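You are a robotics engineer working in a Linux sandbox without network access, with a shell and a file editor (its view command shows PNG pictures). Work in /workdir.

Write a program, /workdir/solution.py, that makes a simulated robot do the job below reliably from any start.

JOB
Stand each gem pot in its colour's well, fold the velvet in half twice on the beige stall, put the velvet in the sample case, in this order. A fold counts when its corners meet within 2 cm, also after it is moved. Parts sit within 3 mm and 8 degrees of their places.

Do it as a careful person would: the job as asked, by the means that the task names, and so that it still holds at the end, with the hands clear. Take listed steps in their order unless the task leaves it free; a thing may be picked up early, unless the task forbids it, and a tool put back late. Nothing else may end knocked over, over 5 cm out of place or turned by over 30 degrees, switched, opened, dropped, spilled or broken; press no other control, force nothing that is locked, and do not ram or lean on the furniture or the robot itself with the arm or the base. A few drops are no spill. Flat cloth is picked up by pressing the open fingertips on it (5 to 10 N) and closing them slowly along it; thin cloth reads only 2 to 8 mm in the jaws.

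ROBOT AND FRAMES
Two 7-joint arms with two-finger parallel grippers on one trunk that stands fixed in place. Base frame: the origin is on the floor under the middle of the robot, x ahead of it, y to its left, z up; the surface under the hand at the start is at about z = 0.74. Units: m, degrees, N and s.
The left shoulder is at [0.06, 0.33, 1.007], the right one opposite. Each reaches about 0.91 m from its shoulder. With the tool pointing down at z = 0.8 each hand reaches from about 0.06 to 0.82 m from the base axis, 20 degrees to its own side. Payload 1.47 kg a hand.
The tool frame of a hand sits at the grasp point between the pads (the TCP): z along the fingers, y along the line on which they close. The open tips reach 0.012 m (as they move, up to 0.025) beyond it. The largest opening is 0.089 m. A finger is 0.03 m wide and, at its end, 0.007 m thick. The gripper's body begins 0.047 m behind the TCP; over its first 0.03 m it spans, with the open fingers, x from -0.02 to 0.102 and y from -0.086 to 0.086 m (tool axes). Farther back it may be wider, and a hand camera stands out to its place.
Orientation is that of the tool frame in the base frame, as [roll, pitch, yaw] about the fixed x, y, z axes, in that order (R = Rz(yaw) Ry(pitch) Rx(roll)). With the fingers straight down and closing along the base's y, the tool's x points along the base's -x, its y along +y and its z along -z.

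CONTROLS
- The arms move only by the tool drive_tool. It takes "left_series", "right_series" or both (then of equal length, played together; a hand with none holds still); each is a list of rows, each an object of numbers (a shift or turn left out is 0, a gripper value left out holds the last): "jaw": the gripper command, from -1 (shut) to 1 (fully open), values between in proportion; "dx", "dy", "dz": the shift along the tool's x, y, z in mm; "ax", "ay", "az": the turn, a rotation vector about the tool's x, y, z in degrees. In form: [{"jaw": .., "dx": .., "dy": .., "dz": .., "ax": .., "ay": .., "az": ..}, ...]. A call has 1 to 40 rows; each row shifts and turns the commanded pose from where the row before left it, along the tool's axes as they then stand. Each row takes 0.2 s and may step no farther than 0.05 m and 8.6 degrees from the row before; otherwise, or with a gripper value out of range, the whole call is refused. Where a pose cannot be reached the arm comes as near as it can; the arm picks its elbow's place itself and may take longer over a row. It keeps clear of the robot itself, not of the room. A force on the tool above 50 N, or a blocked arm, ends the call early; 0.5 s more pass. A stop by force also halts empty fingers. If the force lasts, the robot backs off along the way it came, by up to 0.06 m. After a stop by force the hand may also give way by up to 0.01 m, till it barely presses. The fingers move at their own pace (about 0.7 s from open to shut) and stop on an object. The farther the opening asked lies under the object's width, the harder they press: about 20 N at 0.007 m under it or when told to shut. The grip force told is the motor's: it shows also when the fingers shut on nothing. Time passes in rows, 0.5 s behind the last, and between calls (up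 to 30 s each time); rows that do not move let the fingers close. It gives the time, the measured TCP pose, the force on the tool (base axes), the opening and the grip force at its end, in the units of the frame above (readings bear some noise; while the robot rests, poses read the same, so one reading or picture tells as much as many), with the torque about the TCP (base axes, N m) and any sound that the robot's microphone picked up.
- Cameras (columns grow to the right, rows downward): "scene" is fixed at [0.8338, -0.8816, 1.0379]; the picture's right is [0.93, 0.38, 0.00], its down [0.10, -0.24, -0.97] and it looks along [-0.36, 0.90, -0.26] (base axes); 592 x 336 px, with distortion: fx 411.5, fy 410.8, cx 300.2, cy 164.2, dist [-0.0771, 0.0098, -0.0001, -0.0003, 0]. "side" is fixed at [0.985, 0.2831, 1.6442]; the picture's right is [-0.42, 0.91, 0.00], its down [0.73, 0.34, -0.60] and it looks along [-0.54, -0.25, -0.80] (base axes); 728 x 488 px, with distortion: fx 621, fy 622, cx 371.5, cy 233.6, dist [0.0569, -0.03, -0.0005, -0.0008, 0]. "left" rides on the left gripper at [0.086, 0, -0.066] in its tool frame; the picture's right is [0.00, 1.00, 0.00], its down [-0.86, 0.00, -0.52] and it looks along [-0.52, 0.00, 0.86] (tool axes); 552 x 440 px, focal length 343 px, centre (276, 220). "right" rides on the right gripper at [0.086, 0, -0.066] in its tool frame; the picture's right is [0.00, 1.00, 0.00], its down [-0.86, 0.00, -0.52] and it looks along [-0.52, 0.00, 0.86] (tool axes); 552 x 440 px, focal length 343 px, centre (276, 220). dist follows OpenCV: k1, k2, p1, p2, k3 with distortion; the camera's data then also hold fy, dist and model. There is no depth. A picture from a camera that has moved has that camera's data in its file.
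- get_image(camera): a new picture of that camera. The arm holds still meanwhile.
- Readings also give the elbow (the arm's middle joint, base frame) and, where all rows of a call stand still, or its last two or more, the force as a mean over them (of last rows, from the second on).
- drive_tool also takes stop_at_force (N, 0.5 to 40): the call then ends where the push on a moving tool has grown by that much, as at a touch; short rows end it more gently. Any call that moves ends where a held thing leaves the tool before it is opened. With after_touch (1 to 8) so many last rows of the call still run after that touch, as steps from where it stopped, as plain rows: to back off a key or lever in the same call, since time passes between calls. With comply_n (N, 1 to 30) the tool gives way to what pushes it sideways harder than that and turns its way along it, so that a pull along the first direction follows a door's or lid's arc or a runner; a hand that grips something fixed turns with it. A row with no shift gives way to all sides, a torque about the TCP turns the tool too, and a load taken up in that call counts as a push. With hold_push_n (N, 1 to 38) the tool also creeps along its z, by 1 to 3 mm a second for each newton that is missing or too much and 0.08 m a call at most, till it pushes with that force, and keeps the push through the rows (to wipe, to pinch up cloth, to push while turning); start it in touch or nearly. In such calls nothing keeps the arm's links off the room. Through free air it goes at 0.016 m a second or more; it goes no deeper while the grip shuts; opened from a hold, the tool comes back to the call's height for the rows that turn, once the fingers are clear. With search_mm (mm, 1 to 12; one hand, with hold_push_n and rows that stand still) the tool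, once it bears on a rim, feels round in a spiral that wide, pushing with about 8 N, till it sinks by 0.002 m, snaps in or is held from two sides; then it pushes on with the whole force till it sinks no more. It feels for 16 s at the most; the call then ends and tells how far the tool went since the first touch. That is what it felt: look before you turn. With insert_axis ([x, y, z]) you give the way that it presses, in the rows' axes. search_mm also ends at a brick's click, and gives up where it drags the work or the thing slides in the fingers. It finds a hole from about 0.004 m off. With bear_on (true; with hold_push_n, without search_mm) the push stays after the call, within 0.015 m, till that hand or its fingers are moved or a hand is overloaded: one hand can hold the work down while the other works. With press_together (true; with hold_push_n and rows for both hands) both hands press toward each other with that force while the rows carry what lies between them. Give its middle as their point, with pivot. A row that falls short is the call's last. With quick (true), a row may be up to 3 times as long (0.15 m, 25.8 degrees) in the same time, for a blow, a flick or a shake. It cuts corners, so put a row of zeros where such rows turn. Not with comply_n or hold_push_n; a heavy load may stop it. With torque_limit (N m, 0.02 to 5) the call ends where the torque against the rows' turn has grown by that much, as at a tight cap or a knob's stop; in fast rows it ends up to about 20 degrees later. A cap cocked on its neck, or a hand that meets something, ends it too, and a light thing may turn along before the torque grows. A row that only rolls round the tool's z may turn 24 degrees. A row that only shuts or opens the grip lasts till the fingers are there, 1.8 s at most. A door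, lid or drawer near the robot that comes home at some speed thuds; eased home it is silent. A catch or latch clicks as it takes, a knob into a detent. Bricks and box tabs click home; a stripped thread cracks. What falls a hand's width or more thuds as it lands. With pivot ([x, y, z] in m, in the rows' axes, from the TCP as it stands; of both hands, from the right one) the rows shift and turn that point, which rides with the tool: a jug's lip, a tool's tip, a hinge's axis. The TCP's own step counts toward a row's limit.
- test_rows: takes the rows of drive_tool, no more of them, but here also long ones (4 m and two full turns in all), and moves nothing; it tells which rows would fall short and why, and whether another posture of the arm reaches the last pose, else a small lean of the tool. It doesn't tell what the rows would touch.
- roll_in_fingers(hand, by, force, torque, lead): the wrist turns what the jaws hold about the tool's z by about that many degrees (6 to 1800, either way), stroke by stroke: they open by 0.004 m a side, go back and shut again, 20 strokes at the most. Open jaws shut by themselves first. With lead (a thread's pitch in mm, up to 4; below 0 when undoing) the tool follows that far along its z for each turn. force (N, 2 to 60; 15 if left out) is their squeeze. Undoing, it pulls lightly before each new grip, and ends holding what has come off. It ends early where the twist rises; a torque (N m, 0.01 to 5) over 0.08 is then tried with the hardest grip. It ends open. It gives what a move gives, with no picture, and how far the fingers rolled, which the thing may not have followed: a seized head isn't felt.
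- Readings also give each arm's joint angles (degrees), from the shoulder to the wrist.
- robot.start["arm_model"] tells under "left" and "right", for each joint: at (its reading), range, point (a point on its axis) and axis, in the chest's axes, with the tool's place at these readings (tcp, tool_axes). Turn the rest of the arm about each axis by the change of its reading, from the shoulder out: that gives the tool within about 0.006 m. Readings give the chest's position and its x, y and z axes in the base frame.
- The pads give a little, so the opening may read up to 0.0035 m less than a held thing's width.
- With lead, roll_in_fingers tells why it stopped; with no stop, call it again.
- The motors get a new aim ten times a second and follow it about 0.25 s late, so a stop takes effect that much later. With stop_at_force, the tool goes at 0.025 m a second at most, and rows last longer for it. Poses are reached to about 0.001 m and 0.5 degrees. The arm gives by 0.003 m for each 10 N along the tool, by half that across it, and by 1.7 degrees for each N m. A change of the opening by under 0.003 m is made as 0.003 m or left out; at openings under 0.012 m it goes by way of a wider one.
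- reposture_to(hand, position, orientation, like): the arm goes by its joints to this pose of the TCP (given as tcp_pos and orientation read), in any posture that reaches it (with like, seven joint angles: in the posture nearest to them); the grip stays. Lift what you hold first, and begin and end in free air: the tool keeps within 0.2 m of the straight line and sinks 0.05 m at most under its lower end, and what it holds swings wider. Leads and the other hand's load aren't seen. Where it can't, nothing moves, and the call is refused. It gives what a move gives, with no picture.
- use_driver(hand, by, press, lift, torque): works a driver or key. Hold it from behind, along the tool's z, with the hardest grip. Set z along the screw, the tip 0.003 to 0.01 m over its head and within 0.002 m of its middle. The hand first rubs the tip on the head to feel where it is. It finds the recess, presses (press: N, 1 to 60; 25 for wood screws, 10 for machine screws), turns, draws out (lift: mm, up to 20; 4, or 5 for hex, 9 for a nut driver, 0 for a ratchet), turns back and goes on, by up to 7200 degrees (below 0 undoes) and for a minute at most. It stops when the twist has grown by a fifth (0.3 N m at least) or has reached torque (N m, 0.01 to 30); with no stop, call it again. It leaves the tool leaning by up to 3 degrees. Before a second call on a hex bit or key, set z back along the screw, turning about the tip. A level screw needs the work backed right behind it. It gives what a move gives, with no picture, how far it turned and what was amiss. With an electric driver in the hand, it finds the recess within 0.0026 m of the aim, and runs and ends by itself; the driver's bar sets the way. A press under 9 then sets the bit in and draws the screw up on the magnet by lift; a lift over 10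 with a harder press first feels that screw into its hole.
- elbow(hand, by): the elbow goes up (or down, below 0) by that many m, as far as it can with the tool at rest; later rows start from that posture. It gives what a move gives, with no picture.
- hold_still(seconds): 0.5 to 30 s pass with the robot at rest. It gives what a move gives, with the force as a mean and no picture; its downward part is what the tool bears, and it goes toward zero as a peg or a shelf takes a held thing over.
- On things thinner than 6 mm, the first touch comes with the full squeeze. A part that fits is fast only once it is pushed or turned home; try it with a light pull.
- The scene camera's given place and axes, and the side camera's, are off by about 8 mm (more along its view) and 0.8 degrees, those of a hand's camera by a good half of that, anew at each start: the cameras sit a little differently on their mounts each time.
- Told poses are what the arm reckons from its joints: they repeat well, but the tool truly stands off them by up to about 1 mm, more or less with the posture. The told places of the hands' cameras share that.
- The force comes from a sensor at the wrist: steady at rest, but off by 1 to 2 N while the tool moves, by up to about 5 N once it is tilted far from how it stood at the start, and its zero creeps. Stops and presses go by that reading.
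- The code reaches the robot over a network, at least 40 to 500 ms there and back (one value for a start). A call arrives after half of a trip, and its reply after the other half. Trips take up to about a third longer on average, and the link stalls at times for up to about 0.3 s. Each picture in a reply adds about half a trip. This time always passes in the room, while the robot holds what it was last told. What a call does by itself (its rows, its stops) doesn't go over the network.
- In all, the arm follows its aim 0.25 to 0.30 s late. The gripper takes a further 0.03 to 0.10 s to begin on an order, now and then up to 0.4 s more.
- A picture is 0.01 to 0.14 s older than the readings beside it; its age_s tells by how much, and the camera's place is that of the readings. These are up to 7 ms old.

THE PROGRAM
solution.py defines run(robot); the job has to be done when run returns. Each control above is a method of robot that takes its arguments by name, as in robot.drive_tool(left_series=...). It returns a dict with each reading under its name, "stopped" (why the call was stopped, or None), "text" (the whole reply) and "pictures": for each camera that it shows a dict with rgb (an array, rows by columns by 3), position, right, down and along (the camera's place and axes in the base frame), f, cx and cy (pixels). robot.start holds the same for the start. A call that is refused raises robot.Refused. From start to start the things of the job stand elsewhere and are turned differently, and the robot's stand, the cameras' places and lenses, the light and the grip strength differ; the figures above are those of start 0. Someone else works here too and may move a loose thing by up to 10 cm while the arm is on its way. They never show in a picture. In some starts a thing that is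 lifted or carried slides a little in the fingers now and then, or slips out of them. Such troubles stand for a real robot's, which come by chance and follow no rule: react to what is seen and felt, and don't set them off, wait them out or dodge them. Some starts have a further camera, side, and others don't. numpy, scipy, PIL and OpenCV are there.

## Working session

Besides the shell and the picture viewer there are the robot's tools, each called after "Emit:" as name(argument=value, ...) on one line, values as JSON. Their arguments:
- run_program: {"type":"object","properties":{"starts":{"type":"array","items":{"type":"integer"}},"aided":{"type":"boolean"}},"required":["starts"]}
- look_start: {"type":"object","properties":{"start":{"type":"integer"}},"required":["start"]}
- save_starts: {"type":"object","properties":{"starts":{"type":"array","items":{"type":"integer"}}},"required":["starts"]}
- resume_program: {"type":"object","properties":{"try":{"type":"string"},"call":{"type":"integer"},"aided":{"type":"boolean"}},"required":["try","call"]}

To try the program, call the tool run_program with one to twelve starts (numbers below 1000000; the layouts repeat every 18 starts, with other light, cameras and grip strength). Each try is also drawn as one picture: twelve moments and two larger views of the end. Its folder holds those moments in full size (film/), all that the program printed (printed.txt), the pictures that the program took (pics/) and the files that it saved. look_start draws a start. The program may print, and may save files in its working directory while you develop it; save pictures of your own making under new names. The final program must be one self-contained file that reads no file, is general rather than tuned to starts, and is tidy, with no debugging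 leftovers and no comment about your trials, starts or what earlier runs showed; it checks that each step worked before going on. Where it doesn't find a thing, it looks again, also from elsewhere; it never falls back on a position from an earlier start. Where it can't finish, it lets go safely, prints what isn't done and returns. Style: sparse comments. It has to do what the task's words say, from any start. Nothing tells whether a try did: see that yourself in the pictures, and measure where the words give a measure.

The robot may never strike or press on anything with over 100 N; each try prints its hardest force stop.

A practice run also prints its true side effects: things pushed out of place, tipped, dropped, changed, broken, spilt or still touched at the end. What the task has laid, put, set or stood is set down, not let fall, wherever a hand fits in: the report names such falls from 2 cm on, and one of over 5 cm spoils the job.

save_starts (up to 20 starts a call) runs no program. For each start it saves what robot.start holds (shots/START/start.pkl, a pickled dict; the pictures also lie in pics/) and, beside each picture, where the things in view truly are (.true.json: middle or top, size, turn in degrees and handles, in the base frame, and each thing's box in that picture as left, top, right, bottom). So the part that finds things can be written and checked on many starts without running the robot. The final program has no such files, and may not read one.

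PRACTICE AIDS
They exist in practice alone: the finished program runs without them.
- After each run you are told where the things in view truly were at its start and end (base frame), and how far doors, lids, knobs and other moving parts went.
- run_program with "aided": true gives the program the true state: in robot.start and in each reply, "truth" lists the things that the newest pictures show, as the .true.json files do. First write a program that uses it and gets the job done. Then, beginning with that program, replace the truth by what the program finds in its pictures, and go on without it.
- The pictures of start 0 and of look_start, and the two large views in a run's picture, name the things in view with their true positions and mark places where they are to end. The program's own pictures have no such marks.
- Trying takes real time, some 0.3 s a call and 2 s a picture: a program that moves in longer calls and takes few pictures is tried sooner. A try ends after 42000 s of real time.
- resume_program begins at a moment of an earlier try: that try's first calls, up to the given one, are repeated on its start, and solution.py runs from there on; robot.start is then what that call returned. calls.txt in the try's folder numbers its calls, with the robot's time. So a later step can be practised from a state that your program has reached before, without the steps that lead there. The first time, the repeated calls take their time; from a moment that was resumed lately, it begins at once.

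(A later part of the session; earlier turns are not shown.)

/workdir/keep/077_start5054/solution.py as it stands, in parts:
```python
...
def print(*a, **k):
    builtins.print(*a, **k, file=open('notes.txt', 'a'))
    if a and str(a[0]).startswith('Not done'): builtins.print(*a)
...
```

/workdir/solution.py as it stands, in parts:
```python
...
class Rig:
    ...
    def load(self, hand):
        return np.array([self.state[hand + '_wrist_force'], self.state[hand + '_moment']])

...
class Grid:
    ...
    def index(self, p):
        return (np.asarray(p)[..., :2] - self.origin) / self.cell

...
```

Emit:
run_program(starts=[5076,3001,3002,3003,3004,3005,3006,3007,3008,3009,3010,3011])

```text
start 5076: the program ran to its end; ended at 496 s after 256 calls; force stops 0; side effects: none; picture: runs/079_start5076/film.png
truly, at the start (base frame, m): red gem pot middle [0.438, -0.116, 0.757], turned 13.0 degrees; yellow gem pot middle [0.518, -0.004, 0.757], turned 174.0 degrees; green gem pot middle [0.558, -0.113, 0.757], turned 95.0 degrees; blue gem pot middle [0.67, -0.032, 0.757], turned -133.0 degrees; black gem pot middle [0.489, -0.057, 0.757], turned 158.0 degrees; velvet middle [0.636, 0.237, 0.74], its own corners [[0.438, 0.367, 0.741], [0.506, 0.05, 0.741], [0.823, 0.112, 0.742], [0.755, 0.428, 0.741]], 100% lying open; beige stall top [0.735, 0.01, 0.74], turned -90.0 degrees; sample case top [0.63, -0.305, 0.746], turned -90.0 degrees; sample case middle [0.598, -0.305, 0.755], turned -90.0 degrees
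truly, at the end (base frame, m): red gem pot middle [0.488, -0.211, 0.763], turned 13.0 degrees; yellow gem pot middle [0.488, -0.259, 0.763], turned 168.0 degrees; green gem pot middle [0.488, -0.305, 0.763], turned 97.0 degrees; blue gem pot middle [0.488, -0.352, 0.763], turned -133.0 degrees; black gem pot middle [0.488, -0.398, 0.763], turned 158.0 degrees; velvet middle [0.629, -0.305, 0.75], its own corners [[0.552, -0.229, 0.752], [0.553, -0.234, 0.747], [0.552, -0.222, 0.748], [0.555, -0.232, 0.749]], 28% lying open; beige stall top [0.735, 0.01, 0.74], turned -90.0 degrees; sample case top [0.63, -0.305, 0.746], turned -90.0 degrees; sample case middle [0.598, -0.305, 0.755], turned -90.0 degrees

start 3001: the program ran to its end; ended at 578 s after 286 calls; force stops 0; side effects: none; picture: runs/079_start3001/film.png
truly, at the start (base frame, m): red gem pot middle [0.412, -0.092, 0.757], turned -159.0 degrees; yellow gem pot middle [0.388, 0.006, 0.757], turned -83.0 degrees; green gem pot middle [0.476, -0.086, 0.757], turned 120.0 degrees; blue gem pot middle [0.577, -0.032, 0.757], turned 16.0 degrees; black gem pot middle [0.601, -0.134, 0.757], turned 156.0 degrees; velvet middle [0.43, 0.221, 0.74], its own corners [[0.241, 0.363, 0.741], [0.288, 0.043, 0.741], [0.608, 0.084, 0.742], [0.561, 0.404, 0.741]], 100% lying open; beige stall top [0.585, 0.01, 0.74], turned -90.0 degrees; sample case top [0.48, -0.305, 0.746], turned -90.0 degrees; sample case middle [0.448, -0.305, 0.755], turned -90.0 degrees
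truly, at the end (base frame, m): red gem pot middle [0.338, -0.21, 0.763], turned -159.0 degrees; yellow gem pot middle [0.337, -0.257, 0.763], turned 117.0 degrees; green gem pot middle [0.338, -0.305, 0.763], turned 174.0 degrees; blue gem pot middle [0.338, -0.351, 0.763], turned 9.0 degrees; black gem pot middle [0.337, -0.399, 0.763], turned 155.0 degrees; velvet middle [0.48, -0.308, 0.75], its own corners [[0.402, -0.235, 0.752], [0.402, -0.232, 0.747], [0.403, -0.224, 0.749], [0.407, -0.235, 0.749]], 27% lying open; beige stall top [0.585, 0.01, 0.74], turned -90.0 degrees; sample case top [0.48, -0.305, 0.746], turned -90.0 degrees; sample case middle [0.448, -0.305, 0.755], turned -90.0 degrees

start 3002: the program ran to its end; ended at 418 s after 214 calls; force stops 0; side effects: none; picture: runs/079_start3002/film.png
truly, at the start (base frame, m): red gem pot middle [0.548, -0.095, 0.757], turned -148.0 degrees; yellow gem pot middle [0.379, -0.052, 0.757], turned 45.0 degrees; green gem pot middle [0.478, 0.017, 0.757], turned -8.0 degrees; blue gem pot middle [0.395, 0.032, 0.757], turned 175.0 degrees; black gem pot middle [0.573, -0.002, 0.757], turned -45.0 degrees; velvet middle [0.469, 0.314, 0.74], its own corners [[0.378, 0.532, 0.741], [0.257, 0.232, 0.741], [0.554, 0.105, 0.742], [0.675, 0.405, 0.741]], 100% lying open; beige stall top [0.585, 0.06, 0.74], turned -90.0 degrees; sample case top [0.48, -0.255, 0.746], turned -90.0 degrees; sample case middle [0.448, -0.255, 0.755], turned -90.0 degrees; bracelet roll middle [0.87, 0.45, 0.776], turned -89.0 degrees
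truly, at the end (base frame, m): red gem pot middle [0.338, -0.16, 0.763], turned -148.0 degrees; yellow gem pot middle [0.337, -0.207, 0.763], turned 45.0 degrees; green gem pot middle [0.338, -0.254, 0.763], turned -6.0 degrees; blue gem pot middle [0.336, -0.302, 0.763], turned 174.0 degrees; black gem pot middle [0.338, -0.349, 0.763], turned -45.0 degrees; velvet middle [0.479, -0.257, 0.75], its own corners [[0.401, -0.182, 0.752], [0.404, -0.182, 0.747], [0.402, -0.173, 0.749], [0.406, -0.183, 0.749]], 27% lying open; beige stall top [0.585, 0.06, 0.74], turned -90.0 degrees; sample case top [0.48, -0.255, 0.746], turned -90.0 degrees; sample case middle [0.448, -0.255, 0.755], turned -90.0 degrees

start 3003: the program ran to its end; ended at 469 s after 218 calls; force stops 0; side effects: none; picture: runs/079_start3003/film.png
truly, at the start (base frame, m): red gem pot middle [0.466, -0.101, 0.757], turned -52.0 degrees; yellow gem pot middle [0.445, -0.166, 0.757], turned 130.0 degrees; green gem pot middle [0.353, -0.092, 0.757], turned 88.0 degrees; blue gem pot middle [0.326, -0.035, 0.757], turned 72.0 degrees; black gem pot middle [0.55, -0.117, 0.757], turned -51.0 degrees; velvet middle [0.403, 0.168, 0.74], its own corners [[0.25, 0.348, 0.741], [0.227, 0.025, 0.741], [0.548, -0.004, 0.742], [0.572, 0.318, 0.741]], 100% lying open; beige stall top [0.535, -0.04, 0.74], turned -90.0 degrees; sample case top [0.43, -0.355, 0.746], turned -90.0 degrees; sample case middle [0.398, -0.355, 0.755], turned -90.0 degrees
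truly, at the end (base frame, m): red gem pot middle [0.288, -0.261, 0.763], turned -51.0 degrees; yellow gem pot middle [0.288, -0.308, 0.763], turned 130.0 degrees; green gem pot middle [0.288, -0.356, 0.763], turned 88.0 degrees; blue gem pot middle [0.287, -0.401, 0.763], turned 71.0 degrees; black gem pot middle [0.288, -0.449, 0.763], turned -51.0 degrees; velvet middle [0.43, -0.355, 0.75], its own corners [[0.349, -0.287, 0.752], [0.355, -0.276, 0.747], [0.355, -0.271, 0.749], [0.354, -0.287, 0.749]], 28% lying open; beige stall top [0.535, -0.04, 0.74], turned -90.0 degrees; sample case top [0.43, -0.355, 0.746], turned -90.0 degrees; sample case middle [0.398, -0.355, 0.755], turned -90.0 degrees

start 3004: the program ran to its end; ended at 493 s after 251 calls; force stops 0; side effects: none; picture: runs/079_start3004/film.png
truly, at the start (base frame, m): red gem pot middle [0.765, -0.116, 0.757], turned 177.0 degrees; yellow gem pot middle [0.702, -0.055, 0.757], turned -60.0 degrees; green gem pot middle [0.598, -0.038, 0.757], turned -23.0 degrees; blue gem pot middle [0.571, -0.097, 0.757], turned -174.0 degrees; black gem pot middle [0.5, -0.081, 0.757], turned 59.0 degrees; velvet middle [0.617, 0.24, 0.74], its own corners [[0.425, 0.378, 0.741], [0.479, 0.059, 0.741], [0.799, 0.108, 0.742], [0.744, 0.426, 0.741]], 100% lying open; beige stall top [0.735, 0.01, 0.74], turned -90.0 degrees; sample case top [0.63, -0.305, 0.746], turned -90.0 degrees; sample case middle [0.598, -0.305, 0.755], turned -90.0 degrees
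truly, at the end (base frame, m): red gem pot middle [0.488, -0.211, 0.763], turned 87.0 degrees; yellow gem pot middle [0.487, -0.258, 0.763], turned -105.0 degrees; green gem pot middle [0.487, -0.305, 0.763], turned 153.0 degrees; blue gem pot middle [0.488, -0.351, 0.763], turned -174.0 degrees; black gem pot middle [0.487, -0.398, 0.763], turned 59.0 degrees; velvet middle [0.63, -0.305, 0.75], its own corners [[0.552, -0.226, 0.752], [0.552, -0.233, 0.747], [0.551, -0.228, 0.748], [0.559, -0.226, 0.749]], 27% lying open; beige stall top [0.735, 0.01, 0.74], turned -90.0 degrees; sample case top [0.63, -0.305, 0.746], turned -90.0 degrees; sample case middle [0.598, -0.305, 0.755], turned -90.0 degrees

start 3005: the program ran to its end; ended at 412 s after 203 calls; force stops 0; side effects: none; picture: runs/079_start3005/film.png
truly, at the start (base frame, m): red gem pot middle [0.493, -0.046, 0.757], turned 62.0 degrees; yellow gem pot middle [0.39, -0.025, 0.757], turned 92.0 degrees; green gem pot middle [0.594, -0.034, 0.757], turned -29.0 degrees; blue gem pot middle [0.445, 0.013, 0.757], turned -120.0 degrees; black gem pot middle [0.614, 0.036, 0.757], turned 121.0 degrees; velvet middle [0.574, 0.282, 0.74], its own corners [[0.436, 0.473, 0.741], [0.387, 0.154, 0.741], [0.705, 0.099, 0.742], [0.754, 0.418, 0.741]], 100% lying open; beige stall top [0.685, 0.06, 0.74], turned -90.0 degrees; sample case top [0.58, -0.255, 0.746], turned -90.0 degrees; sample case middle [0.548, -0.255, 0.755], turned -90.0 degrees
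truly, at the end (base frame, m): red gem pot middle [0.437, -0.16, 0.763], turned 62.0 degrees; yellow gem pot middle [0.438, -0.208, 0.763], turned 92.0 degrees; green gem pot middle [0.438, -0.254, 0.763], turned -29.0 degrees; blue gem pot middle [0.438, -0.301, 0.763], turned -120.0 degrees; black gem pot middle [0.438, -0.349, 0.763], turned 121.0 degrees; velvet middle [0.579, -0.256, 0.75], its own corners [[0.504, -0.177, 0.751], [0.502, -0.184, 0.747], [0.501, -0.173, 0.748], [0.506, -0.182, 0.749]], 28% lying open; beige stall top [0.685, 0.06, 0.74], turned -90.0 degrees; sample case top [0.58, -0.255, 0.746], turned -90.0 degrees; sample case middle [0.548, -0.255, 0.755], turned -90.0 degrees

start 3006: the program ran to its end; ended at 618 s after 322 calls; force stops 0; side effects: none; picture: runs/079_start3006/film.png
truly, at the start (base frame, m): red gem pot middle [0.438, -0.116, 0.757], turned 13.0 degrees; yellow gem pot middle [0.518, -0.004, 0.757], turned 174.0 degrees; green gem pot middle [0.558, -0.113, 0.757], turned 95.0 degrees; blue gem pot middle [0.67, -0.032, 0.757], turned -133.0 degrees; black gem pot middle [0.489, -0.057, 0.757], turned 158.0 degrees; velvet middle [0.636, 0.237, 0.74], its own corners [[0.438, 0.367, 0.741], [0.506, 0.05, 0.741], [0.823, 0.112, 0.742], [0.755, 0.428, 0.741]], 100% lying open; beige stall top [0.735, 0.01, 0.74], turned -90.0 degrees; sample case top [0.63, -0.305, 0.746], turned -90.0 degrees; sample case middle [0.598, -0.305, 0.755], turned -90.0 degrees
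truly, at the end (base frame, m): red gem pot middle [0.488, -0.212, 0.763], turned -62.0 degrees; yellow gem pot middle [0.488, -0.258, 0.763], turned 172.0 degrees; green gem pot middle [0.488, -0.304, 0.763], turned 99.0 degrees; blue gem pot middle [0.488, -0.351, 0.763], turned -133.0 degrees; black gem pot middle [0.487, -0.399, 0.763], turned 158.0 degrees; velvet middle [0.63, -0.305, 0.749], its own corners [[0.551, -0.23, 0.752], [0.553, -0.231, 0.747], [0.552, -0.223, 0.748], [0.559, -0.23, 0.749]], 28% lying open; beige stall top [0.735, 0.01, 0.74], turned -90.0 degrees; sample case top [0.63, -0.305, 0.746], turned -90.0 degrees; sample case middle [0.598, -0.305, 0.755], turned -90.0 degrees

start 3007: the program ran to its end; ended at 437 s after 193 calls; force stops 0; side effects: none; picture: runs/079_start3007/film.png
truly, at the start (base frame, m): red gem pot middle [0.37, -0.108, 0.757], turned 71.0 degrees; yellow gem pot middle [0.388, -0.017, 0.757], turned 141.0 degrees; green gem pot middle [0.284, -0.004, 0.757], turned -135.0 degrees; blue gem pot middle [0.645, -0.116, 0.757], turned -135.0 degrees; black gem pot middle [0.588, -0.078, 0.757], turned 169.0 degrees; velvet middle [0.49, 0.246, 0.74], its own corners [[0.351, 0.437, 0.741], [0.303, 0.117, 0.741], [0.622, 0.063, 0.742], [0.669, 0.383, 0.741]], 100% lying open; beige stall top [0.585, 0.01, 0.74], turned -90.0 degrees; sample case top [0.48, -0.305, 0.746], turned -90.0 degrees; sample case middle [0.448, -0.305, 0.755], turned -90.0 degrees
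truly, at the end (base frame, m): red gem pot middle [0.338, -0.21, 0.763], turned 71.0 degrees; yellow gem pot middle [0.338, -0.258, 0.763], turned 141.0 degrees; green gem pot middle [0.338, -0.304, 0.763], turned -135.0 degrees; blue gem pot middle [0.337, -0.351, 0.763], turned -135.0 degrees; black gem pot middle [0.337, -0.399, 0.763], turned 168.0 degrees; velvet middle [0.479, -0.302, 0.75], its own corners [[0.404, -0.223, 0.751], [0.401, -0.23, 0.747], [0.4, -0.226, 0.748], [0.407, -0.225, 0.749]], 27% lying open; beige stall top [0.585, 0.01, 0.74], turned -90.0 degrees; sample case top [0.48, -0.305, 0.746], turned -90.0 degrees; sample case middle [0.448, -0.305, 0.755], turned -90.0 degrees

start 3008: the program ran to its end; ended at 450 s after 206 calls; force stops 0; side effects: none; picture: runs/079_start3008/film.png
truly, at the start (base frame, m): red gem pot middle [0.62, -0.119, 0.757], turned -50.0 degrees; yellow gem pot middle [0.426, -0.132, 0.757], turned -62.0 degrees; green gem pot middle [0.451, 0.004, 0.757], turned -163.0 degrees; blue gem pot middle [0.722, -0.057, 0.757], turned -49.0 degrees; black gem pot middle [0.51, -0.049, 0.757], turned 79.0 degrees; velvet middle [0.549, 0.227, 0.74], its own corners [[0.398, 0.408, 0.741], [0.371, 0.086, 0.741], [0.693, 0.053, 0.742], [0.719, 0.376, 0.741]], 100% lying open; beige stall top [0.635, 0.01, 0.74], turned -90.0 degrees; sample case top [0.53, -0.305, 0.746], turned -90.0 degrees; sample case middle [0.498, -0.305, 0.755], turned -90.0 degrees
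truly, at the end (base frame, m): red gem pot middle [0.387, -0.211, 0.763], turned -49.0 degrees; yellow gem pot middle [0.387, -0.258, 0.763], turned -62.0 degrees; green gem pot middle [0.387, -0.304, 0.763], turned -168.0 degrees; blue gem pot middle [0.388, -0.352, 0.763], turned -110.0 degrees; black gem pot middle [0.387, -0.399, 0.763], turned 79.0 degrees; velvet middle [0.528, -0.305, 0.75], its own corners [[0.448, -0.224, 0.752], [0.452, -0.234, 0.747], [0.449, -0.228, 0.748], [0.455, -0.228, 0.749]], 26% lying open; beige stall top [0.635, 0.01, 0.74], turned -90.0 degrees; sample case top [0.53, -0.305, 0.746], turned -90.0 degrees; sample case middle [0.498, -0.305, 0.755], turned -90.0 degrees

start 3009: the program ran to its end; ended at 433 s after 209 calls; force stops 0; side effects: none; picture: runs/079_start3009/film.png
truly, at the start (base frame, m): red gem pot middle [0.69, -0.01, 0.757], turned -22.0 degrees; yellow gem pot middle [0.434, -0.118, 0.757], turned -145.0 degrees; green gem pot middle [0.633, -0.008, 0.757], turned -17.0 degrees; blue gem pot middle [0.638, -0.117, 0.757], turned 22.0 degrees; black gem pot middle [0.579, -0.045, 0.757], turned 1.0 degrees; velvet middle [0.672, 0.196, 0.74], its own corners [[0.459, 0.299, 0.741], [0.568, -0.006, 0.741], [0.874, 0.097, 0.742], [0.765, 0.401, 0.741]], 100% lying open; beige stall top [0.735, 0.01, 0.74], turned -90.0 degrees; sample case top [0.63, -0.305, 0.746], turned -90.0 degrees; sample case middle [0.598, -0.305, 0.755], turned -90.0 degrees
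truly, at the end (base frame, m): red gem pot middle [0.487, -0.21, 0.763], turned -82.0 degrees; yellow gem pot middle [0.487, -0.259, 0.763], turned -145.0 degrees; green gem pot middle [0.488, -0.305, 0.763], turned -17.0 degrees; blue gem pot middle [0.487, -0.351, 0.763], turned 22.0 degrees; black gem pot middle [0.487, -0.398, 0.763], turned 16.0 degrees; velvet middle [0.631, -0.304, 0.75], its own corners [[0.55, -0.225, 0.751], [0.557, -0.233, 0.747], [0.553, -0.228, 0.748], [0.557, -0.226, 0.749]], 26% lying open; beige stall top [0.735, 0.01, 0.74], turned -90.0 degrees; sample case top [0.63, -0.305, 0.746], turned -90.0 degrees; sample case middle [0.598, -0.305, 0.755], turned -90.0 degrees

start 3010: the program ran to its end; ended at 495 s after 220 calls; force stops 0; side effects: none; picture: runs/079_start3010/film.png
truly, at the start (base frame, m): red gem pot middle [0.43, -0.083, 0.757], turned 94.0 degrees; yellow gem pot middle [0.666, -0.091, 0.757], turned -141.0 degrees; green gem pot middle [0.595, -0.114, 0.757], turned -28.0 degrees; blue gem pot middle [0.551, -0.055, 0.757], turned 0.0 degrees; black gem pot middle [0.426, -0.005, 0.757], turned -85.0 degrees; velvet middle [0.501, 0.251, 0.74], its own corners [[0.323, 0.407, 0.741], [0.346, 0.084, 0.741], [0.669, 0.101, 0.742], [0.645, 0.424, 0.741]], 100% lying open; beige stall top [0.635, 0.01, 0.74], turned -90.0 degrees; sample case top [0.53, -0.305, 0.746], turned -90.0 degrees; sample case middle [0.498, -0.305, 0.755], turned -90.0 degrees
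truly, at the end (base frame, m): red gem pot middle [0.388, -0.211, 0.763], turned 94.0 degrees; yellow gem pot middle [0.388, -0.258, 0.763], turned -142.0 degrees; green gem pot middle [0.388, -0.305, 0.763], turned -28.0 degrees; blue gem pot middle [0.387, -0.351, 0.763], turned 4.0 degrees; black gem pot middle [0.387, -0.399, 0.763], turned -86.0 degrees; velvet middle [0.528, -0.304, 0.75], its own corners [[0.448, -0.223, 0.751], [0.455, -0.234, 0.747], [0.45, -0.228, 0.748], [0.453, -0.227, 0.749]], 26% lying open; beige stall top [0.635, 0.01, 0.74], turned -90.0 degrees; sample case top [0.53, -0.305, 0.746], turned -90.0 degrees; sample case middle [0.498, -0.305, 0.755], turned -90.0 degrees

start 3011: the program ran to its end; ended at 429 s after 203 calls; force stops 0; side effects: none; picture: runs/079_start3011/film.png
truly, at the start (base frame, m): red gem pot middle [0.539, -0.222, 0.757], turned 74.0 degrees; yellow gem pot middle [0.559, -0.149, 0.757], turned -112.0 degrees; green gem pot middle [0.618, -0.131, 0.757], turned 157.0 degrees; blue gem pot middle [0.465, -0.108, 0.757], turned 157.0 degrees; black gem pot middle [0.389, -0.224, 0.757], turned -34.0 degrees; velvet middle [0.428, 0.125, 0.74], its own corners [[0.261, 0.292, 0.741], [0.264, -0.031, 0.741], [0.586, -0.035, 0.742], [0.584, 0.288, 0.741]], 100% lying open; beige stall top [0.585, -0.09, 0.74], turned -90.0 degrees; sample case top [0.48, -0.405, 0.746], turned -90.0 degrees; sample case middle [0.448, -0.405, 0.755], turned -90.0 degrees
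truly, at the end (base frame, m): red gem pot middle [0.338, -0.311, 0.763], turned 75.0 degrees; yellow gem pot middle [0.338, -0.359, 0.763], turned -127.0 degrees; green gem pot middle [0.338, -0.405, 0.763], turned 156.0 degrees; blue gem pot middle [0.337, -0.452, 0.763], turned 157.0 degrees; black gem pot middle [0.338, -0.498, 0.763], turned -34.0 degrees; velvet middle [0.48, -0.407, 0.75], its own corners [[0.399, -0.334, 0.752], [0.407, -0.333, 0.747], [0.403, -0.322, 0.749], [0.404, -0.335, 0.749]], 28% lying open; beige stall top [0.585, -0.09, 0.74], turned -90.0 degrees; sample case top [0.48, -0.405, 0.746], turned -90.0 degrees; sample case middle [0.448, -0.405, 0.755], turned -90.0 degrees
```

View /workdir/runs/079_start3003/film.png

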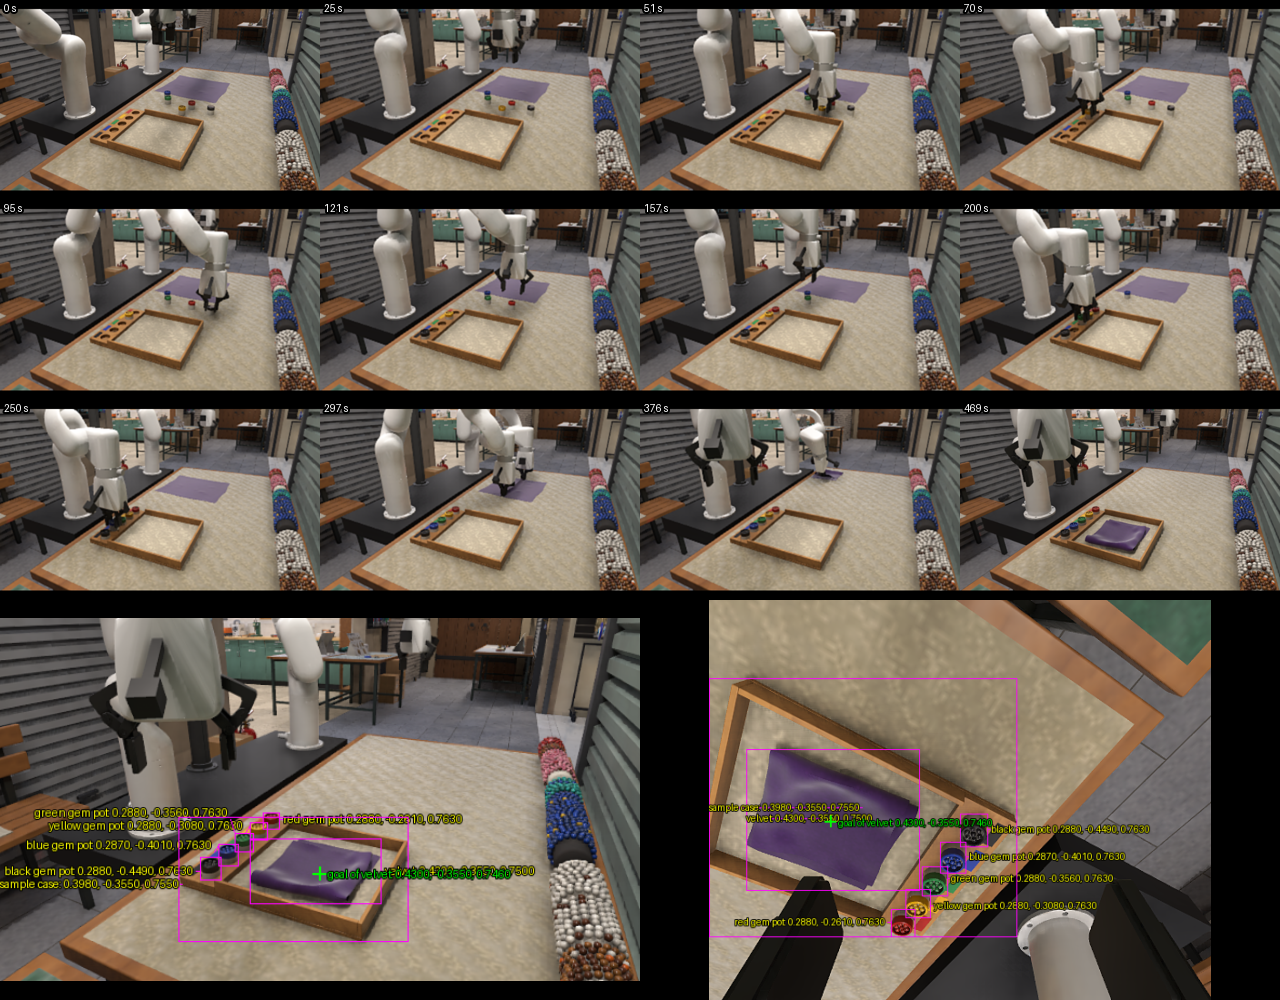

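Emit:
run_program(starts=[3012,3013,3014,3015,3016,3017,3018,3019,3020,3021,3022,3023])

```text
start 3012: the program ran to its end; ended at 555 s after 256 calls; force stops 0; side effects: none; picture: runs/080_start3012/film.png
truly, at the start (base frame, m): red gem pot middle [0.4, -0.097, 0.757], turned 2.0 degrees; yellow gem pot middle [0.428, 0.007, 0.757], turned 117.0 degrees; green gem pot middle [0.497, -0.062, 0.757], turned 164.0 degrees; blue gem pot middle [0.302, -0.047, 0.757], turned -9.0 degrees; black gem pot middle [0.571, -0.004, 0.757], turned 117.0 degrees; velvet middle [0.493, 0.27, 0.74], its own corners [[0.335, 0.445, 0.741], [0.321, 0.122, 0.741], [0.644, 0.102, 0.742], [0.657, 0.425, 0.741]], 100% lying open; beige stall top [0.585, 0.06, 0.74], turned -90.0 degrees; sample case top [0.48, -0.255, 0.746], turned -90.0 degrees; sample case middle [0.448, -0.255, 0.755], turned -90.0 degrees
truly, at the end (base frame, m): red gem pot middle [0.338, -0.161, 0.763], turned 2.0 degrees; yellow gem pot middle [0.338, -0.208, 0.763], turned -45.0 degrees; green gem pot middle [0.338, -0.255, 0.763], turned 164.0 degrees; blue gem pot middle [0.338, -0.302, 0.763], turned -10.0 degrees; black gem pot middle [0.338, -0.348, 0.763], turned 116.0 degrees; velvet middle [0.478, -0.253, 0.75], its own corners [[0.401, -0.174, 0.751], [0.402, -0.181, 0.747], [0.399, -0.175, 0.749], [0.406, -0.177, 0.749]], 27% lying open; beige stall top [0.585, 0.06, 0.74], turned -90.0 degrees; sample case top [0.48, -0.255, 0.746], turned -90.0 degrees; sample case middle [0.448, -0.255, 0.755], turned -90.0 degrees

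start 3013: the program ran to its end; ended at 470 s after 213 calls; force stops 0; side effects: none; picture: runs/080_start3013/film.png
truly, at the start (base frame, m): red gem pot middle [0.553, -0.074, 0.757], turned -138.0 degrees; yellow gem pot middle [0.466, -0.109, 0.757], turned 13.0 degrees; green gem pot middle [0.491, -0.2, 0.757], turned -8.0 degrees; blue gem pot middle [0.371, -0.101, 0.757], turned 75.0 degrees; black gem pot middle [0.612, -0.199, 0.757], turned -77.0 degrees; velvet middle [0.481, 0.211, 0.74], its own corners [[0.383, 0.426, 0.741], [0.272, 0.122, 0.741], [0.573, 0.005, 0.741], [0.684, 0.309, 0.741]], 100% lying open; beige stall top [0.585, -0.04, 0.74], turned -90.0 degrees; sample case top [0.48, -0.355, 0.746], turned -90.0 degrees; sample case middle [0.448, -0.355, 0.755], turned -90.0 degrees
truly, at the end (base frame, m): red gem pot middle [0.337, -0.26, 0.763], turned -138.0 degrees; yellow gem pot middle [0.337, -0.307, 0.763], turned 15.0 degrees; green gem pot middle [0.336, -0.355, 0.763], turned -8.0 degrees; blue gem pot middle [0.337, -0.401, 0.763], turned 75.0 degrees; black gem pot middle [0.336, -0.448, 0.763], turned -78.0 degrees; velvet middle [0.477, -0.355, 0.75], its own corners [[0.4, -0.275, 0.752], [0.402, -0.283, 0.747], [0.401, -0.276, 0.748], [0.406, -0.277, 0.749]], 26% lying open; beige stall top [0.585, -0.04, 0.74], turned -90.0 degrees; sample case top [0.479, -0.355, 0.746], turned -90.0 degrees; sample case middle [0.447, -0.355, 0.755], turned -90.0 degrees

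start 3014: the program ran to its end; ended at 423 s after 191 calls; force stops 0; side effects: none; picture: runs/080_start3014/film.png
truly, at the start (base frame, m): red gem pot middle [0.665, -0.123, 0.757], turned 55.0 degrees; yellow gem pot middle [0.542, -0.105, 0.757], turned -120.0 degrees; green gem pot middle [0.478, -0.105, 0.757], turned -88.0 degrees; blue gem pot middle [0.314, -0.049, 0.757], turned -63.0 degrees; black gem pot middle [0.454, -0.003, 0.757], turned 90.0 degrees; velvet middle [0.508, 0.232, 0.74], its own corners [[0.336, 0.394, 0.741], [0.347, 0.071, 0.741], [0.67, 0.076, 0.742], [0.658, 0.4, 0.741]], 100% lying open; beige stall top [0.585, 0.01, 0.74], turned -90.0 degrees; sample case top [0.48, -0.305, 0.746], turned -90.0 degrees; sample case middle [0.448, -0.305, 0.755], turned -90.0 degrees
truly, at the end (base frame, m): red gem pot middle [0.337, -0.211, 0.763], turned 55.0 degrees; yellow gem pot middle [0.337, -0.258, 0.763], turned -120.0 degrees; green gem pot middle [0.338, -0.305, 0.763], turned -87.0 degrees; blue gem pot middle [0.337, -0.352, 0.763], turned -63.0 degrees; black gem pot middle [0.337, -0.399, 0.763], turned 90.0 degrees; velvet middle [0.48, -0.304, 0.75], its own corners [[0.405, -0.225, 0.751], [0.404, -0.231, 0.747], [0.402, -0.226, 0.749], [0.408, -0.227, 0.749]], 27% lying open; beige stall top [0.585, 0.01, 0.74], turned -90.0 degrees; sample case top [0.48, -0.305, 0.746], turned -90.0 degrees; sample case middle [0.448, -0.305, 0.755], turned -90.0 degrees

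start 3015: the program ran to its end; ended at 426 s after 213 calls; force stops 0; side effects: none; picture: runs/080_start3015/film.png
truly, at the start (base frame, m): red gem pot middle [0.432, -0.128, 0.757], turned -156.0 degrees; yellow gem pot middle [0.352, -0.126, 0.757], turned -168.0 degrees; green gem pot middle [0.574, -0.14, 0.757], turned 99.0 degrees; blue gem pot middle [0.51, -0.064, 0.757], turned 76.0 degrees; black gem pot middle [0.608, -0.013, 0.757], turned 110.0 degrees; velvet middle [0.461, 0.228, 0.74], its own corners [[0.289, 0.391, 0.741], [0.3, 0.067, 0.741], [0.623, 0.072, 0.742], [0.612, 0.395, 0.741]], 100% lying open; beige stall top [0.635, 0.01, 0.74], turned -90.0 degrees; sample case top [0.53, -0.305, 0.746], turned -90.0 degrees; sample case middle [0.498, -0.305, 0.755], turned -90.0 degrees
truly, at the end (base frame, m): red gem pot middle [0.388, -0.212, 0.763], turned -156.0 degrees; yellow gem pot middle [0.387, -0.258, 0.763], turned -169.0 degrees; green gem pot middle [0.388, -0.306, 0.763], turned 99.0 degrees; blue gem pot middle [0.388, -0.353, 0.763], turned 76.0 degrees; black gem pot middle [0.388, -0.399, 0.763], turned 112.0 degrees; velvet middle [0.529, -0.308, 0.75], its own corners [[0.451, -0.232, 0.752], [0.454, -0.235, 0.747], [0.453, -0.222, 0.749], [0.456, -0.236, 0.749]], 28% lying open; beige stall top [0.635, 0.01, 0.74], turned -90.0 degrees; sample case top [0.53, -0.305, 0.746], turned -90.0 degrees; sample case middle [0.498, -0.305, 0.755], turned -90.0 degrees

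start 3016: the program ran to its end; ended at 392 s after 193 calls; force stops 0; side effects: none; picture: runs/080_start3016/film.png
truly, at the start (base frame, m): red gem pot middle [0.687, 0.049, 0.757], turned -117.0 degrees; yellow gem pot middle [0.487, -0.008, 0.757], turned -77.0 degrees; green gem pot middle [0.338, -0.052, 0.757], turned 94.0 degrees; blue gem pot middle [0.422, 0.111, 0.757], turned 75.0 degrees; black gem pot middle [0.508, 0.088, 0.757], turned -22.0 degrees; velvet middle [0.495, 0.316, 0.74], its own corners [[0.314, 0.468, 0.741], [0.344, 0.146, 0.741], [0.666, 0.17, 0.742], [0.636, 0.492, 0.741]], 100% lying open; beige stall top [0.635, 0.11, 0.74], turned -90.0 degrees; sample case top [0.53, -0.205, 0.746], turned -90.0 degrees; sample case middle [0.498, -0.205, 0.755], turned -90.0 degrees
truly, at the end (base frame, m): red gem pot middle [0.387, -0.112, 0.763], turned 153.0 degrees; yellow gem pot middle [0.388, -0.158, 0.763], turned -77.0 degrees; green gem pot middle [0.388, -0.205, 0.763], turned 93.0 degrees; blue gem pot middle [0.388, -0.251, 0.763], turned 75.0 degrees; black gem pot middle [0.387, -0.298, 0.763], turned -22.0 degrees; velvet middle [0.529, -0.205, 0.749], its own corners [[0.45, -0.129, 0.752], [0.452, -0.13, 0.747], [0.452, -0.125, 0.749], [0.458, -0.129, 0.749]], 27% lying open; beige stall top [0.635, 0.11, 0.74], turned -90.0 degrees; sample case top [0.53, -0.205, 0.746], turned -90.0 degrees; sample case middle [0.498, -0.205, 0.755], turned -90.0 degrees

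start 3017: the program ran to its end; ended at 413 s after 207 calls; force stops 0; side effects: none; picture: runs/080_start3017/film.png
truly, at the start (base frame, m): red gem pot middle [0.476, -0.143, 0.757], turned 96.0 degrees; yellow gem pot middle [0.624, -0.115, 0.757], turned 88.0 degrees; green gem pot middle [0.696, -0.133, 0.757], turned -112.0 degrees; blue gem pot middle [0.484, -0.073, 0.757], turned 152.0 degrees; black gem pot middle [0.414, -0.119, 0.757], turned -70.0 degrees; velvet middle [0.598, 0.193, 0.74], its own corners [[0.482, 0.399, 0.741], [0.397, 0.087, 0.741], [0.707, -0.004, 0.742], [0.792, 0.308, 0.741]], 100% lying open; beige stall top [0.685, -0.04, 0.74], turned -90.0 degrees; sample case top [0.58, -0.355, 0.746], turned -90.0 degrees; sample case middle [0.548, -0.355, 0.755], turned -90.0 degrees
truly, at the end (base frame, m): red gem pot middle [0.438, -0.261, 0.763], turned 96.0 degrees; yellow gem pot middle [0.437, -0.308, 0.763], turned 88.0 degrees; green gem pot middle [0.437, -0.355, 0.763], turned -112.0 degrees; blue gem pot middle [0.437, -0.401, 0.763], turned 152.0 degrees; black gem pot middle [0.437, -0.45, 0.763], turned -69.0 degrees; velvet middle [0.579, -0.354, 0.75], its own corners [[0.501, -0.277, 0.751], [0.504, -0.281, 0.747], [0.501, -0.277, 0.748], [0.507, -0.277, 0.749]], 27% lying open; beige stall top [0.685, -0.04, 0.74], turned -90.0 degrees; sample case top [0.58, -0.355, 0.746], turned -90.0 degrees; sample case middle [0.548, -0.355, 0.755], turned -90.0 degrees

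start 3018: the program ran to its end; ended at 410 s after 198 calls; force stops 0; side effects: none; picture: runs/080_start3018/film.png
truly, at the start (base frame, m): red gem pot middle [0.531, -0.157, 0.757], turned -53.0 degrees; yellow gem pot middle [0.364, -0.097, 0.757], turned -3.0 degrees; green gem pot middle [0.422, -0.102, 0.757], turned 77.0 degrees; blue gem pot middle [0.418, -0.191, 0.757], turned 154.0 degrees; black gem pot middle [0.568, -0.096, 0.757], turned -64.0 degrees; velvet middle [0.459, 0.165, 0.74], its own corners [[0.295, 0.335, 0.741], [0.292, 0.011, 0.741], [0.615, 0.002, 0.742], [0.618, 0.325, 0.741]], 100% lying open; beige stall top [0.535, -0.04, 0.74], turned -90.0 degrees; sample case top [0.43, -0.355, 0.746], turned -90.0 degrees; sample case middle [0.398, -0.355, 0.755], turned -90.0 degrees
truly, at the end (base frame, m): red gem pot middle [0.288, -0.26, 0.763], turned -53.0 degrees; yellow gem pot middle [0.288, -0.308, 0.763], turned -4.0 degrees; green gem pot middle [0.288, -0.355, 0.763], turned 32.0 degrees; blue gem pot middle [0.288, -0.402, 0.763], turned 154.0 degrees; black gem pot middle [0.287, -0.448, 0.763], turned -64.0 degrees; velvet middle [0.43, -0.354, 0.75], its own corners [[0.353, -0.274, 0.751], [0.356, -0.28, 0.747], [0.355, -0.275, 0.749], [0.357, -0.276, 0.749]], 26% lying open; beige stall top [0.535, -0.04, 0.74], turned -90.0 degrees; sample case top [0.43, -0.355, 0.746], turned -90.0 degrees; sample case middle [0.398, -0.355, 0.755], turned -90.0 degrees

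start 3019: the program ran to its end; ended at 452 s after 216 calls; force stops 0; side effects: none; picture: runs/080_start3019/film.png
truly, at the start (base frame, m): red gem pot middle [0.412, -0.092, 0.757], turned -159.0 degrees; yellow gem pot middle [0.388, 0.006, 0.757], turned -83.0 degrees; green gem pot middle [0.476, -0.086, 0.757], turned 120.0 degrees; blue gem pot middle [0.577, -0.032, 0.757], turned 16.0 degrees; black gem pot middle [0.601, -0.134, 0.757], turned 156.0 degrees; velvet middle [0.43, 0.221, 0.74], its own corners [[0.241, 0.363, 0.741], [0.288, 0.043, 0.741], [0.608, 0.084, 0.742], [0.561, 0.404, 0.741]], 100% lying open; beige stall top [0.585, 0.01, 0.74], turned -90.0 degrees; sample case top [0.48, -0.305, 0.746], turned -90.0 degrees; sample case middle [0.448, -0.305, 0.755], turned -90.0 degrees
truly, at the end (base frame, m): red gem pot middle [0.337, -0.211, 0.763], turned -159.0 degrees; yellow gem pot middle [0.337, -0.257, 0.763], turned -85.0 degrees; green gem pot middle [0.337, -0.305, 0.763], turned 120.0 degrees; blue gem pot middle [0.337, -0.352, 0.763], turned 16.0 degrees; black gem pot middle [0.338, -0.399, 0.763], turned 155.0 degrees; velvet middle [0.478, -0.304, 0.75], its own corners [[0.402, -0.223, 0.751], [0.402, -0.23, 0.747], [0.402, -0.224, 0.748], [0.409, -0.225, 0.749]], 27% lying open; beige stall top [0.585, 0.01, 0.74], turned -90.0 degrees; sample case top [0.48, -0.305, 0.746], turned -90.0 degrees; sample case middle [0.448, -0.305, 0.755], turned -90.0 degrees

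start 3020: the program ran to its end; ended at 442 s after 194 calls; force stops 0; side effects: none; picture: runs/080_start3020/film.png
truly, at the start (base frame, m): red gem pot middle [0.548, -0.095, 0.757], turned -148.0 degrees; yellow gem pot middle [0.379, -0.052, 0.757], turned 45.0 degrees; green gem pot middle [0.478, 0.017, 0.757], turned -8.0 degrees; blue gem pot middle [0.395, 0.032, 0.757], turned 175.0 degrees; black gem pot middle [0.573, -0.002, 0.757], turned -45.0 degrees; velvet middle [0.469, 0.314, 0.74], its own corners [[0.378, 0.532, 0.741], [0.257, 0.232, 0.741], [0.554, 0.105, 0.742], [0.675, 0.405, 0.741]], 100% lying open; beige stall top [0.585, 0.06, 0.74], turned -90.0 degrees; sample case top [0.48, -0.255, 0.746], turned -90.0 degrees; sample case middle [0.448, -0.255, 0.755], turned -90.0 degrees
truly, at the end (base frame, m): red gem pot middle [0.337, -0.161, 0.763], turned -148.0 degrees; yellow gem pot middle [0.338, -0.207, 0.763], turned 45.0 degrees; green gem pot middle [0.338, -0.255, 0.763], turned -7.0 degrees; blue gem pot middle [0.337, -0.301, 0.763], turned 174.0 degrees; black gem pot middle [0.338, -0.348, 0.763], turned -45.0 degrees; velvet middle [0.48, -0.253, 0.75], its own corners [[0.402, -0.175, 0.751], [0.403, -0.179, 0.747], [0.403, -0.174, 0.748], [0.409, -0.176, 0.749]], 27% lying open; beige stall top [0.585, 0.06, 0.74], turned -90.0 degrees; sample case top [0.48, -0.255, 0.746], turned -90.0 degrees; sample case middle [0.448, -0.255, 0.755], turned -90.0 degrees

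start 3021: the program ran to its end; ended at 404 s after 189 calls; force stops 0; side effects: none; picture: runs/080_start3021/film.png
truly, at the start (base frame, m): red gem pot middle [0.466, -0.101, 0.757], turned -52.0 degrees; yellow gem pot middle [0.445, -0.166, 0.757], turned 130.0 degrees; green gem pot middle [0.353, -0.092, 0.757], turned 88.0 degrees; blue gem pot middle [0.326, -0.035, 0.757], turned 72.0 degrees; black gem pot middle [0.55, -0.117, 0.757], turned -51.0 degrees; velvet middle [0.403, 0.168, 0.74], its own corners [[0.25, 0.348, 0.741], [0.227, 0.025, 0.741], [0.548, -0.004, 0.742], [0.572, 0.318, 0.741]], 100% lying open; beige stall top [0.535, -0.04, 0.74], turned -90.0 degrees; sample case top [0.43, -0.355, 0.746], turned -90.0 degrees; sample case middle [0.398, -0.355, 0.755], turned -90.0 degrees
truly, at the end (base frame, m): red gem pot middle [0.287, -0.26, 0.763], turned -50.0 degrees; yellow gem pot middle [0.287, -0.307, 0.763], turned 130.0 degrees; green gem pot middle [0.287, -0.355, 0.763], turned 88.0 degrees; blue gem pot middle [0.286, -0.402, 0.763], turned 71.0 degrees; black gem pot middle [0.286, -0.449, 0.763], turned -51.0 degrees; velvet middle [0.425, -0.356, 0.75], its own corners [[0.35, -0.273, 0.751], [0.349, -0.284, 0.747], [0.348, -0.278, 0.749], [0.354, -0.278, 0.749]], 26% lying open; beige stall top [0.535, -0.04, 0.74], turned -90.0 degrees; sample case top [0.429, -0.355, 0.746], turned -90.0 degrees; sample case middle [0.397, -0.355, 0.755], turned -90.0 degrees

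start 3022: the program ran to its end; ended at 519 s after 225 calls; force stops 0; side effects: none; picture: runs/080_start3022/film.png
truly, at the start (base frame, m): red gem pot middle [0.765, -0.116, 0.757], turned 177.0 degrees; yellow gem pot middle [0.702, -0.055, 0.757], turned -60.0 degrees; green gem pot middle [0.598, -0.038, 0.757], turned -23.0 degrees; blue gem pot middle [0.571, -0.097, 0.757], turned -174.0 degrees; black gem pot middle [0.5, -0.081, 0.757], turned 59.0 degrees; velvet middle [0.617, 0.24, 0.74], its own corners [[0.425, 0.378, 0.741], [0.479, 0.059, 0.741], [0.799, 0.108, 0.742], [0.744, 0.426, 0.741]], 100% lying open; beige stall top [0.735, 0.01, 0.74], turned -90.0 degrees; sample case top [0.63, -0.305, 0.746], turned -90.0 degrees; sample case middle [0.598, -0.305, 0.755], turned -90.0 degrees
truly, at the end (base frame, m): red gem pot middle [0.488, -0.211, 0.763], turned 87.0 degrees; yellow gem pot middle [0.486, -0.257, 0.763], turned -104.0 degrees; green gem pot middle [0.488, -0.304, 0.763], turned -66.0 degrees; blue gem pot middle [0.488, -0.352, 0.763], turned -174.0 degrees; black gem pot middle [0.487, -0.399, 0.763], turned 58.0 degrees; velvet middle [0.631, -0.306, 0.75], its own corners [[0.555, -0.228, 0.752], [0.555, -0.233, 0.747], [0.552, -0.228, 0.748], [0.56, -0.228, 0.749]], 26% lying open; beige stall top [0.735, 0.01, 0.74], turned -90.0 degrees; sample case top [0.63, -0.305, 0.746], turned -90.0 degrees; sample case middle [0.598, -0.305, 0.755], turned -90.0 degrees

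start 3023: the program ran to its end; ended at 438 s after 229 calls; force stops 0; side effects: none; picture: runs/080_start3023/film.png
truly, at the start (base frame, m): red gem pot middle [0.493, -0.046, 0.757], turned 62.0 degrees; yellow gem pot middle [0.39, -0.025, 0.757], turned 92.0 degrees; green gem pot middle [0.594, -0.034, 0.757], turned -29.0 degrees; blue gem pot middle [0.445, 0.013, 0.757], turned -120.0 degrees; black gem pot middle [0.614, 0.036, 0.757], turned 121.0 degrees; velvet middle [0.574, 0.282, 0.74], its own corners [[0.436, 0.473, 0.741], [0.387, 0.154, 0.741], [0.705, 0.099, 0.742], [0.754, 0.418, 0.741]], 100% lying open; beige stall top [0.685, 0.06, 0.74], turned -90.0 degrees; sample case top [0.58, -0.255, 0.746], turned -90.0 degrees; sample case middle [0.548, -0.255, 0.755], turned -90.0 degrees
truly, at the end (base frame, m): red gem pot middle [0.438, -0.161, 0.763], turned 62.0 degrees; yellow gem pot middle [0.438, -0.207, 0.763], turned 93.0 degrees; green gem pot middle [0.438, -0.254, 0.763], turned -29.0 degrees; blue gem pot middle [0.437, -0.302, 0.763], turned -121.0 degrees; black gem pot middle [0.438, -0.348, 0.763], turned 121.0 degrees; velvet middle [0.581, -0.255, 0.749], its own corners [[0.504, -0.177, 0.751], [0.505, -0.181, 0.747], [0.504, -0.175, 0.749], [0.51, -0.178, 0.749]], 26% lying open; beige stall top [0.685, 0.06, 0.74], turned -90.0 degrees; sample case top [0.58, -0.255, 0.746], turned -90.0 degrees; sample case middle [0.548, -0.255, 0.755], turned -90.0 degrees
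```

```bash
cd /workdir; cat > dev/t_seq.py <<'E'
import glob, json, re, numpy as np
for r in sorted(glob.glob('runs/079_*')+glob.glob('runs/080_*')):
    calls=[l.split()[3] for l in open(r+'/calls.txt') if l[0].isdigit() and len(l.split())>3]
    pics=[f for f in sorted(glob.glob(r+'/pics/*.json')) if '/000_' not in f]
    s='';k=0
    for c in calls:
        if c=='get_image':
            f=pics[k];k+=1;z=json.load(open(f))['position'][2]
            s+= 'l' if 'left' in f else ('w' if z>0.96 else f'[{f[-14:-11]}]')
        else: s+={'drive_tool':'.','reposture_to':'r'}.get(c,'?')
    s=s[s.index('['):]; s=s[:s.index('l')]
    print(r[14:], re.sub(r'r\.?w','w',s), open(r+'/printed.txt').read())
E
python3 dev/t_seq.py; cmp solution.py runs/080_start3023/solution.py && echo same
```

```text
3001 [021].wr 
3002 [021].wr 
3003 [021].wr 
3004 [021].wr 
3005 [021].wr 
3006 [025].wr 
3007 [021].wr 
3008 [021].wr 
3009 [021].wr 
3010 [021].wr 
3011 [021].wr 
5076 [021].wr 
3012 [021].wr 
3013 [021].wr 
3014 [021].wr 
3015 [021].wr 
3016 [021].wr 
3017 [021].wr 
3018 [021].wr 
3019 [021].wr 
3020 [021].wr 
3021 [021].wr 
3022 [021].wr 
3023 [021].wwwr 
same
```

```bash
cd /workdir; sed -i "s/s=s\[s.index('\['):\]; s=s\[:s.index('l')\]/s=max(s.split('l'),key=len)/" dev/t_seq.py; python3 dev/t_seq.py | sed 's/r\.\[/ [/g'
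```

```text
3001 r [032]...[038]....... [050]....[057]........ [070].....wwwwwwr.......www [115].....www [133]....[138]........ [151].....[158]................. [180].....wwwr........www [215]...[219]........wwwrr 
3002 r [032]...[037]...... [049]...[054]........ [068].....[076]........ [089].wwwwww [109]...[114]...... [124]...[129].............wwwrr 
3003 r [033]....[040]............. [061]...[067]........ [081]...[086]........... [103].....[110]............................ [146]...[151].............wwwrr 
3004 r [032]...[038]...... [049]...[055]........ [068]...[074]........ [087]...[092]...... [103].......wwwwwwr......wwwr.......www [163].....[170]......wwwrr 
3005 r [032]...[037]........ [051]...[057]........ [070]...[076]........ [089]...[094]........ [108]...[113]........wwwrr 
3006 r [036]......wwwwwwwwwr.......wwwr.......www [110]....[116]........ [128].....www [145].wwwwww [165].....www [181]...[186]........ [198]...[203]...... [213]...[217]................ [238]....[243]........wwwrr 
3007 r [033].....[041]...... [053]...[058]............ [078]...[083]........ [097]...[102]...... [112]...[117]......wwwrr 
3008 r [033]...[039]........ [053]...[059]....... [071].....[079]........ [092]...[097]........ [110]...[115]........wwwrr 
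3009 r [033]...[039]........ [053]...[058]........ [072].....[080]........ [093]...[098]........ [111].....[118]........wwwrr 
3010 r [033]...[039]........ [054]...[059]............ [079]...[084]........ [098]......wwwwww [124].....[131]........ [143]...[148]........wwwrr 
3011 r [033]...[038]...... [050]...[056]........ [069]...[075]........ [088]...[093]........ [107].....[114]..................wwwrr 
5076 r [032]...[038]........ [051].....www [070]...[075]........ [089]....wwwwww [113]...[118]........ [130]...[135]........ [148].....www [165]...[169]........wwwrr 
3012 r [033]...[038]...... [050]....[057]........ [071]...[077]........ [090]...[095]........ [108].....wwwwwwr......wwwr.......wwwr........www [184]...[188]......wwwrr 
3013 r [033]...[039]........ [053].....[061]........ [075]....wwwwww [100]...[105]....... [117]...[122]........ [134]...[139]........wwwrr 
3014 r [033]...[039]........ [053]...[059]........ [073].....[081]....... [093]...[098]........ [111]...[116]......wwwrr 
3015 r [032]...[038]........ [051]....[058]........ [071]...[076]........ [090].....[097]....... [109]....wwwwww [133]...[138]........wwwrr 
3016 r [032]...[037]...... [049]...[054]........ [068]....[075]........ [088]....[094]........ [107]...[112]........wwwrr 
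3017 r [032].wwwwww [053]...[058]...... [070]...[076]........ [089].....[097]........ [110]...[115]...... [125]...[130]........wwwrr 
3018 r [033]...[039]........ [053]...[059]........ [072]...[078]........ [091]...[096]...... [107]...[112].......wwwrr 
3019 r [033]....[040]........ [054]...[060]........ [074]...[080]........ [093]...[098]........ [111]....wwwwww [134]...[139]........wwwrr 
3020 r [033]...[039]........ [053]...[059]...... [070]...[076]........ [089]...[094]........ [107]....[113]........wwwrr 
3021 r [033]...[039]........ [053]...[059]........ [072]...[078]....... [090].....[097]........ [111]....[117]........wwwrr 
3022 r [033]...[039]........ [053]...[059]........ [073]...[079]........ [092]...[097]........ [110]....wwwwww [134]...[139]........wwwrr 
3023 r [037]...[042]........ [056]...[061]........ [075]...[081]........ [094].wwwwww [114]...[119]............ [136]...[141]........wwwrr 
```

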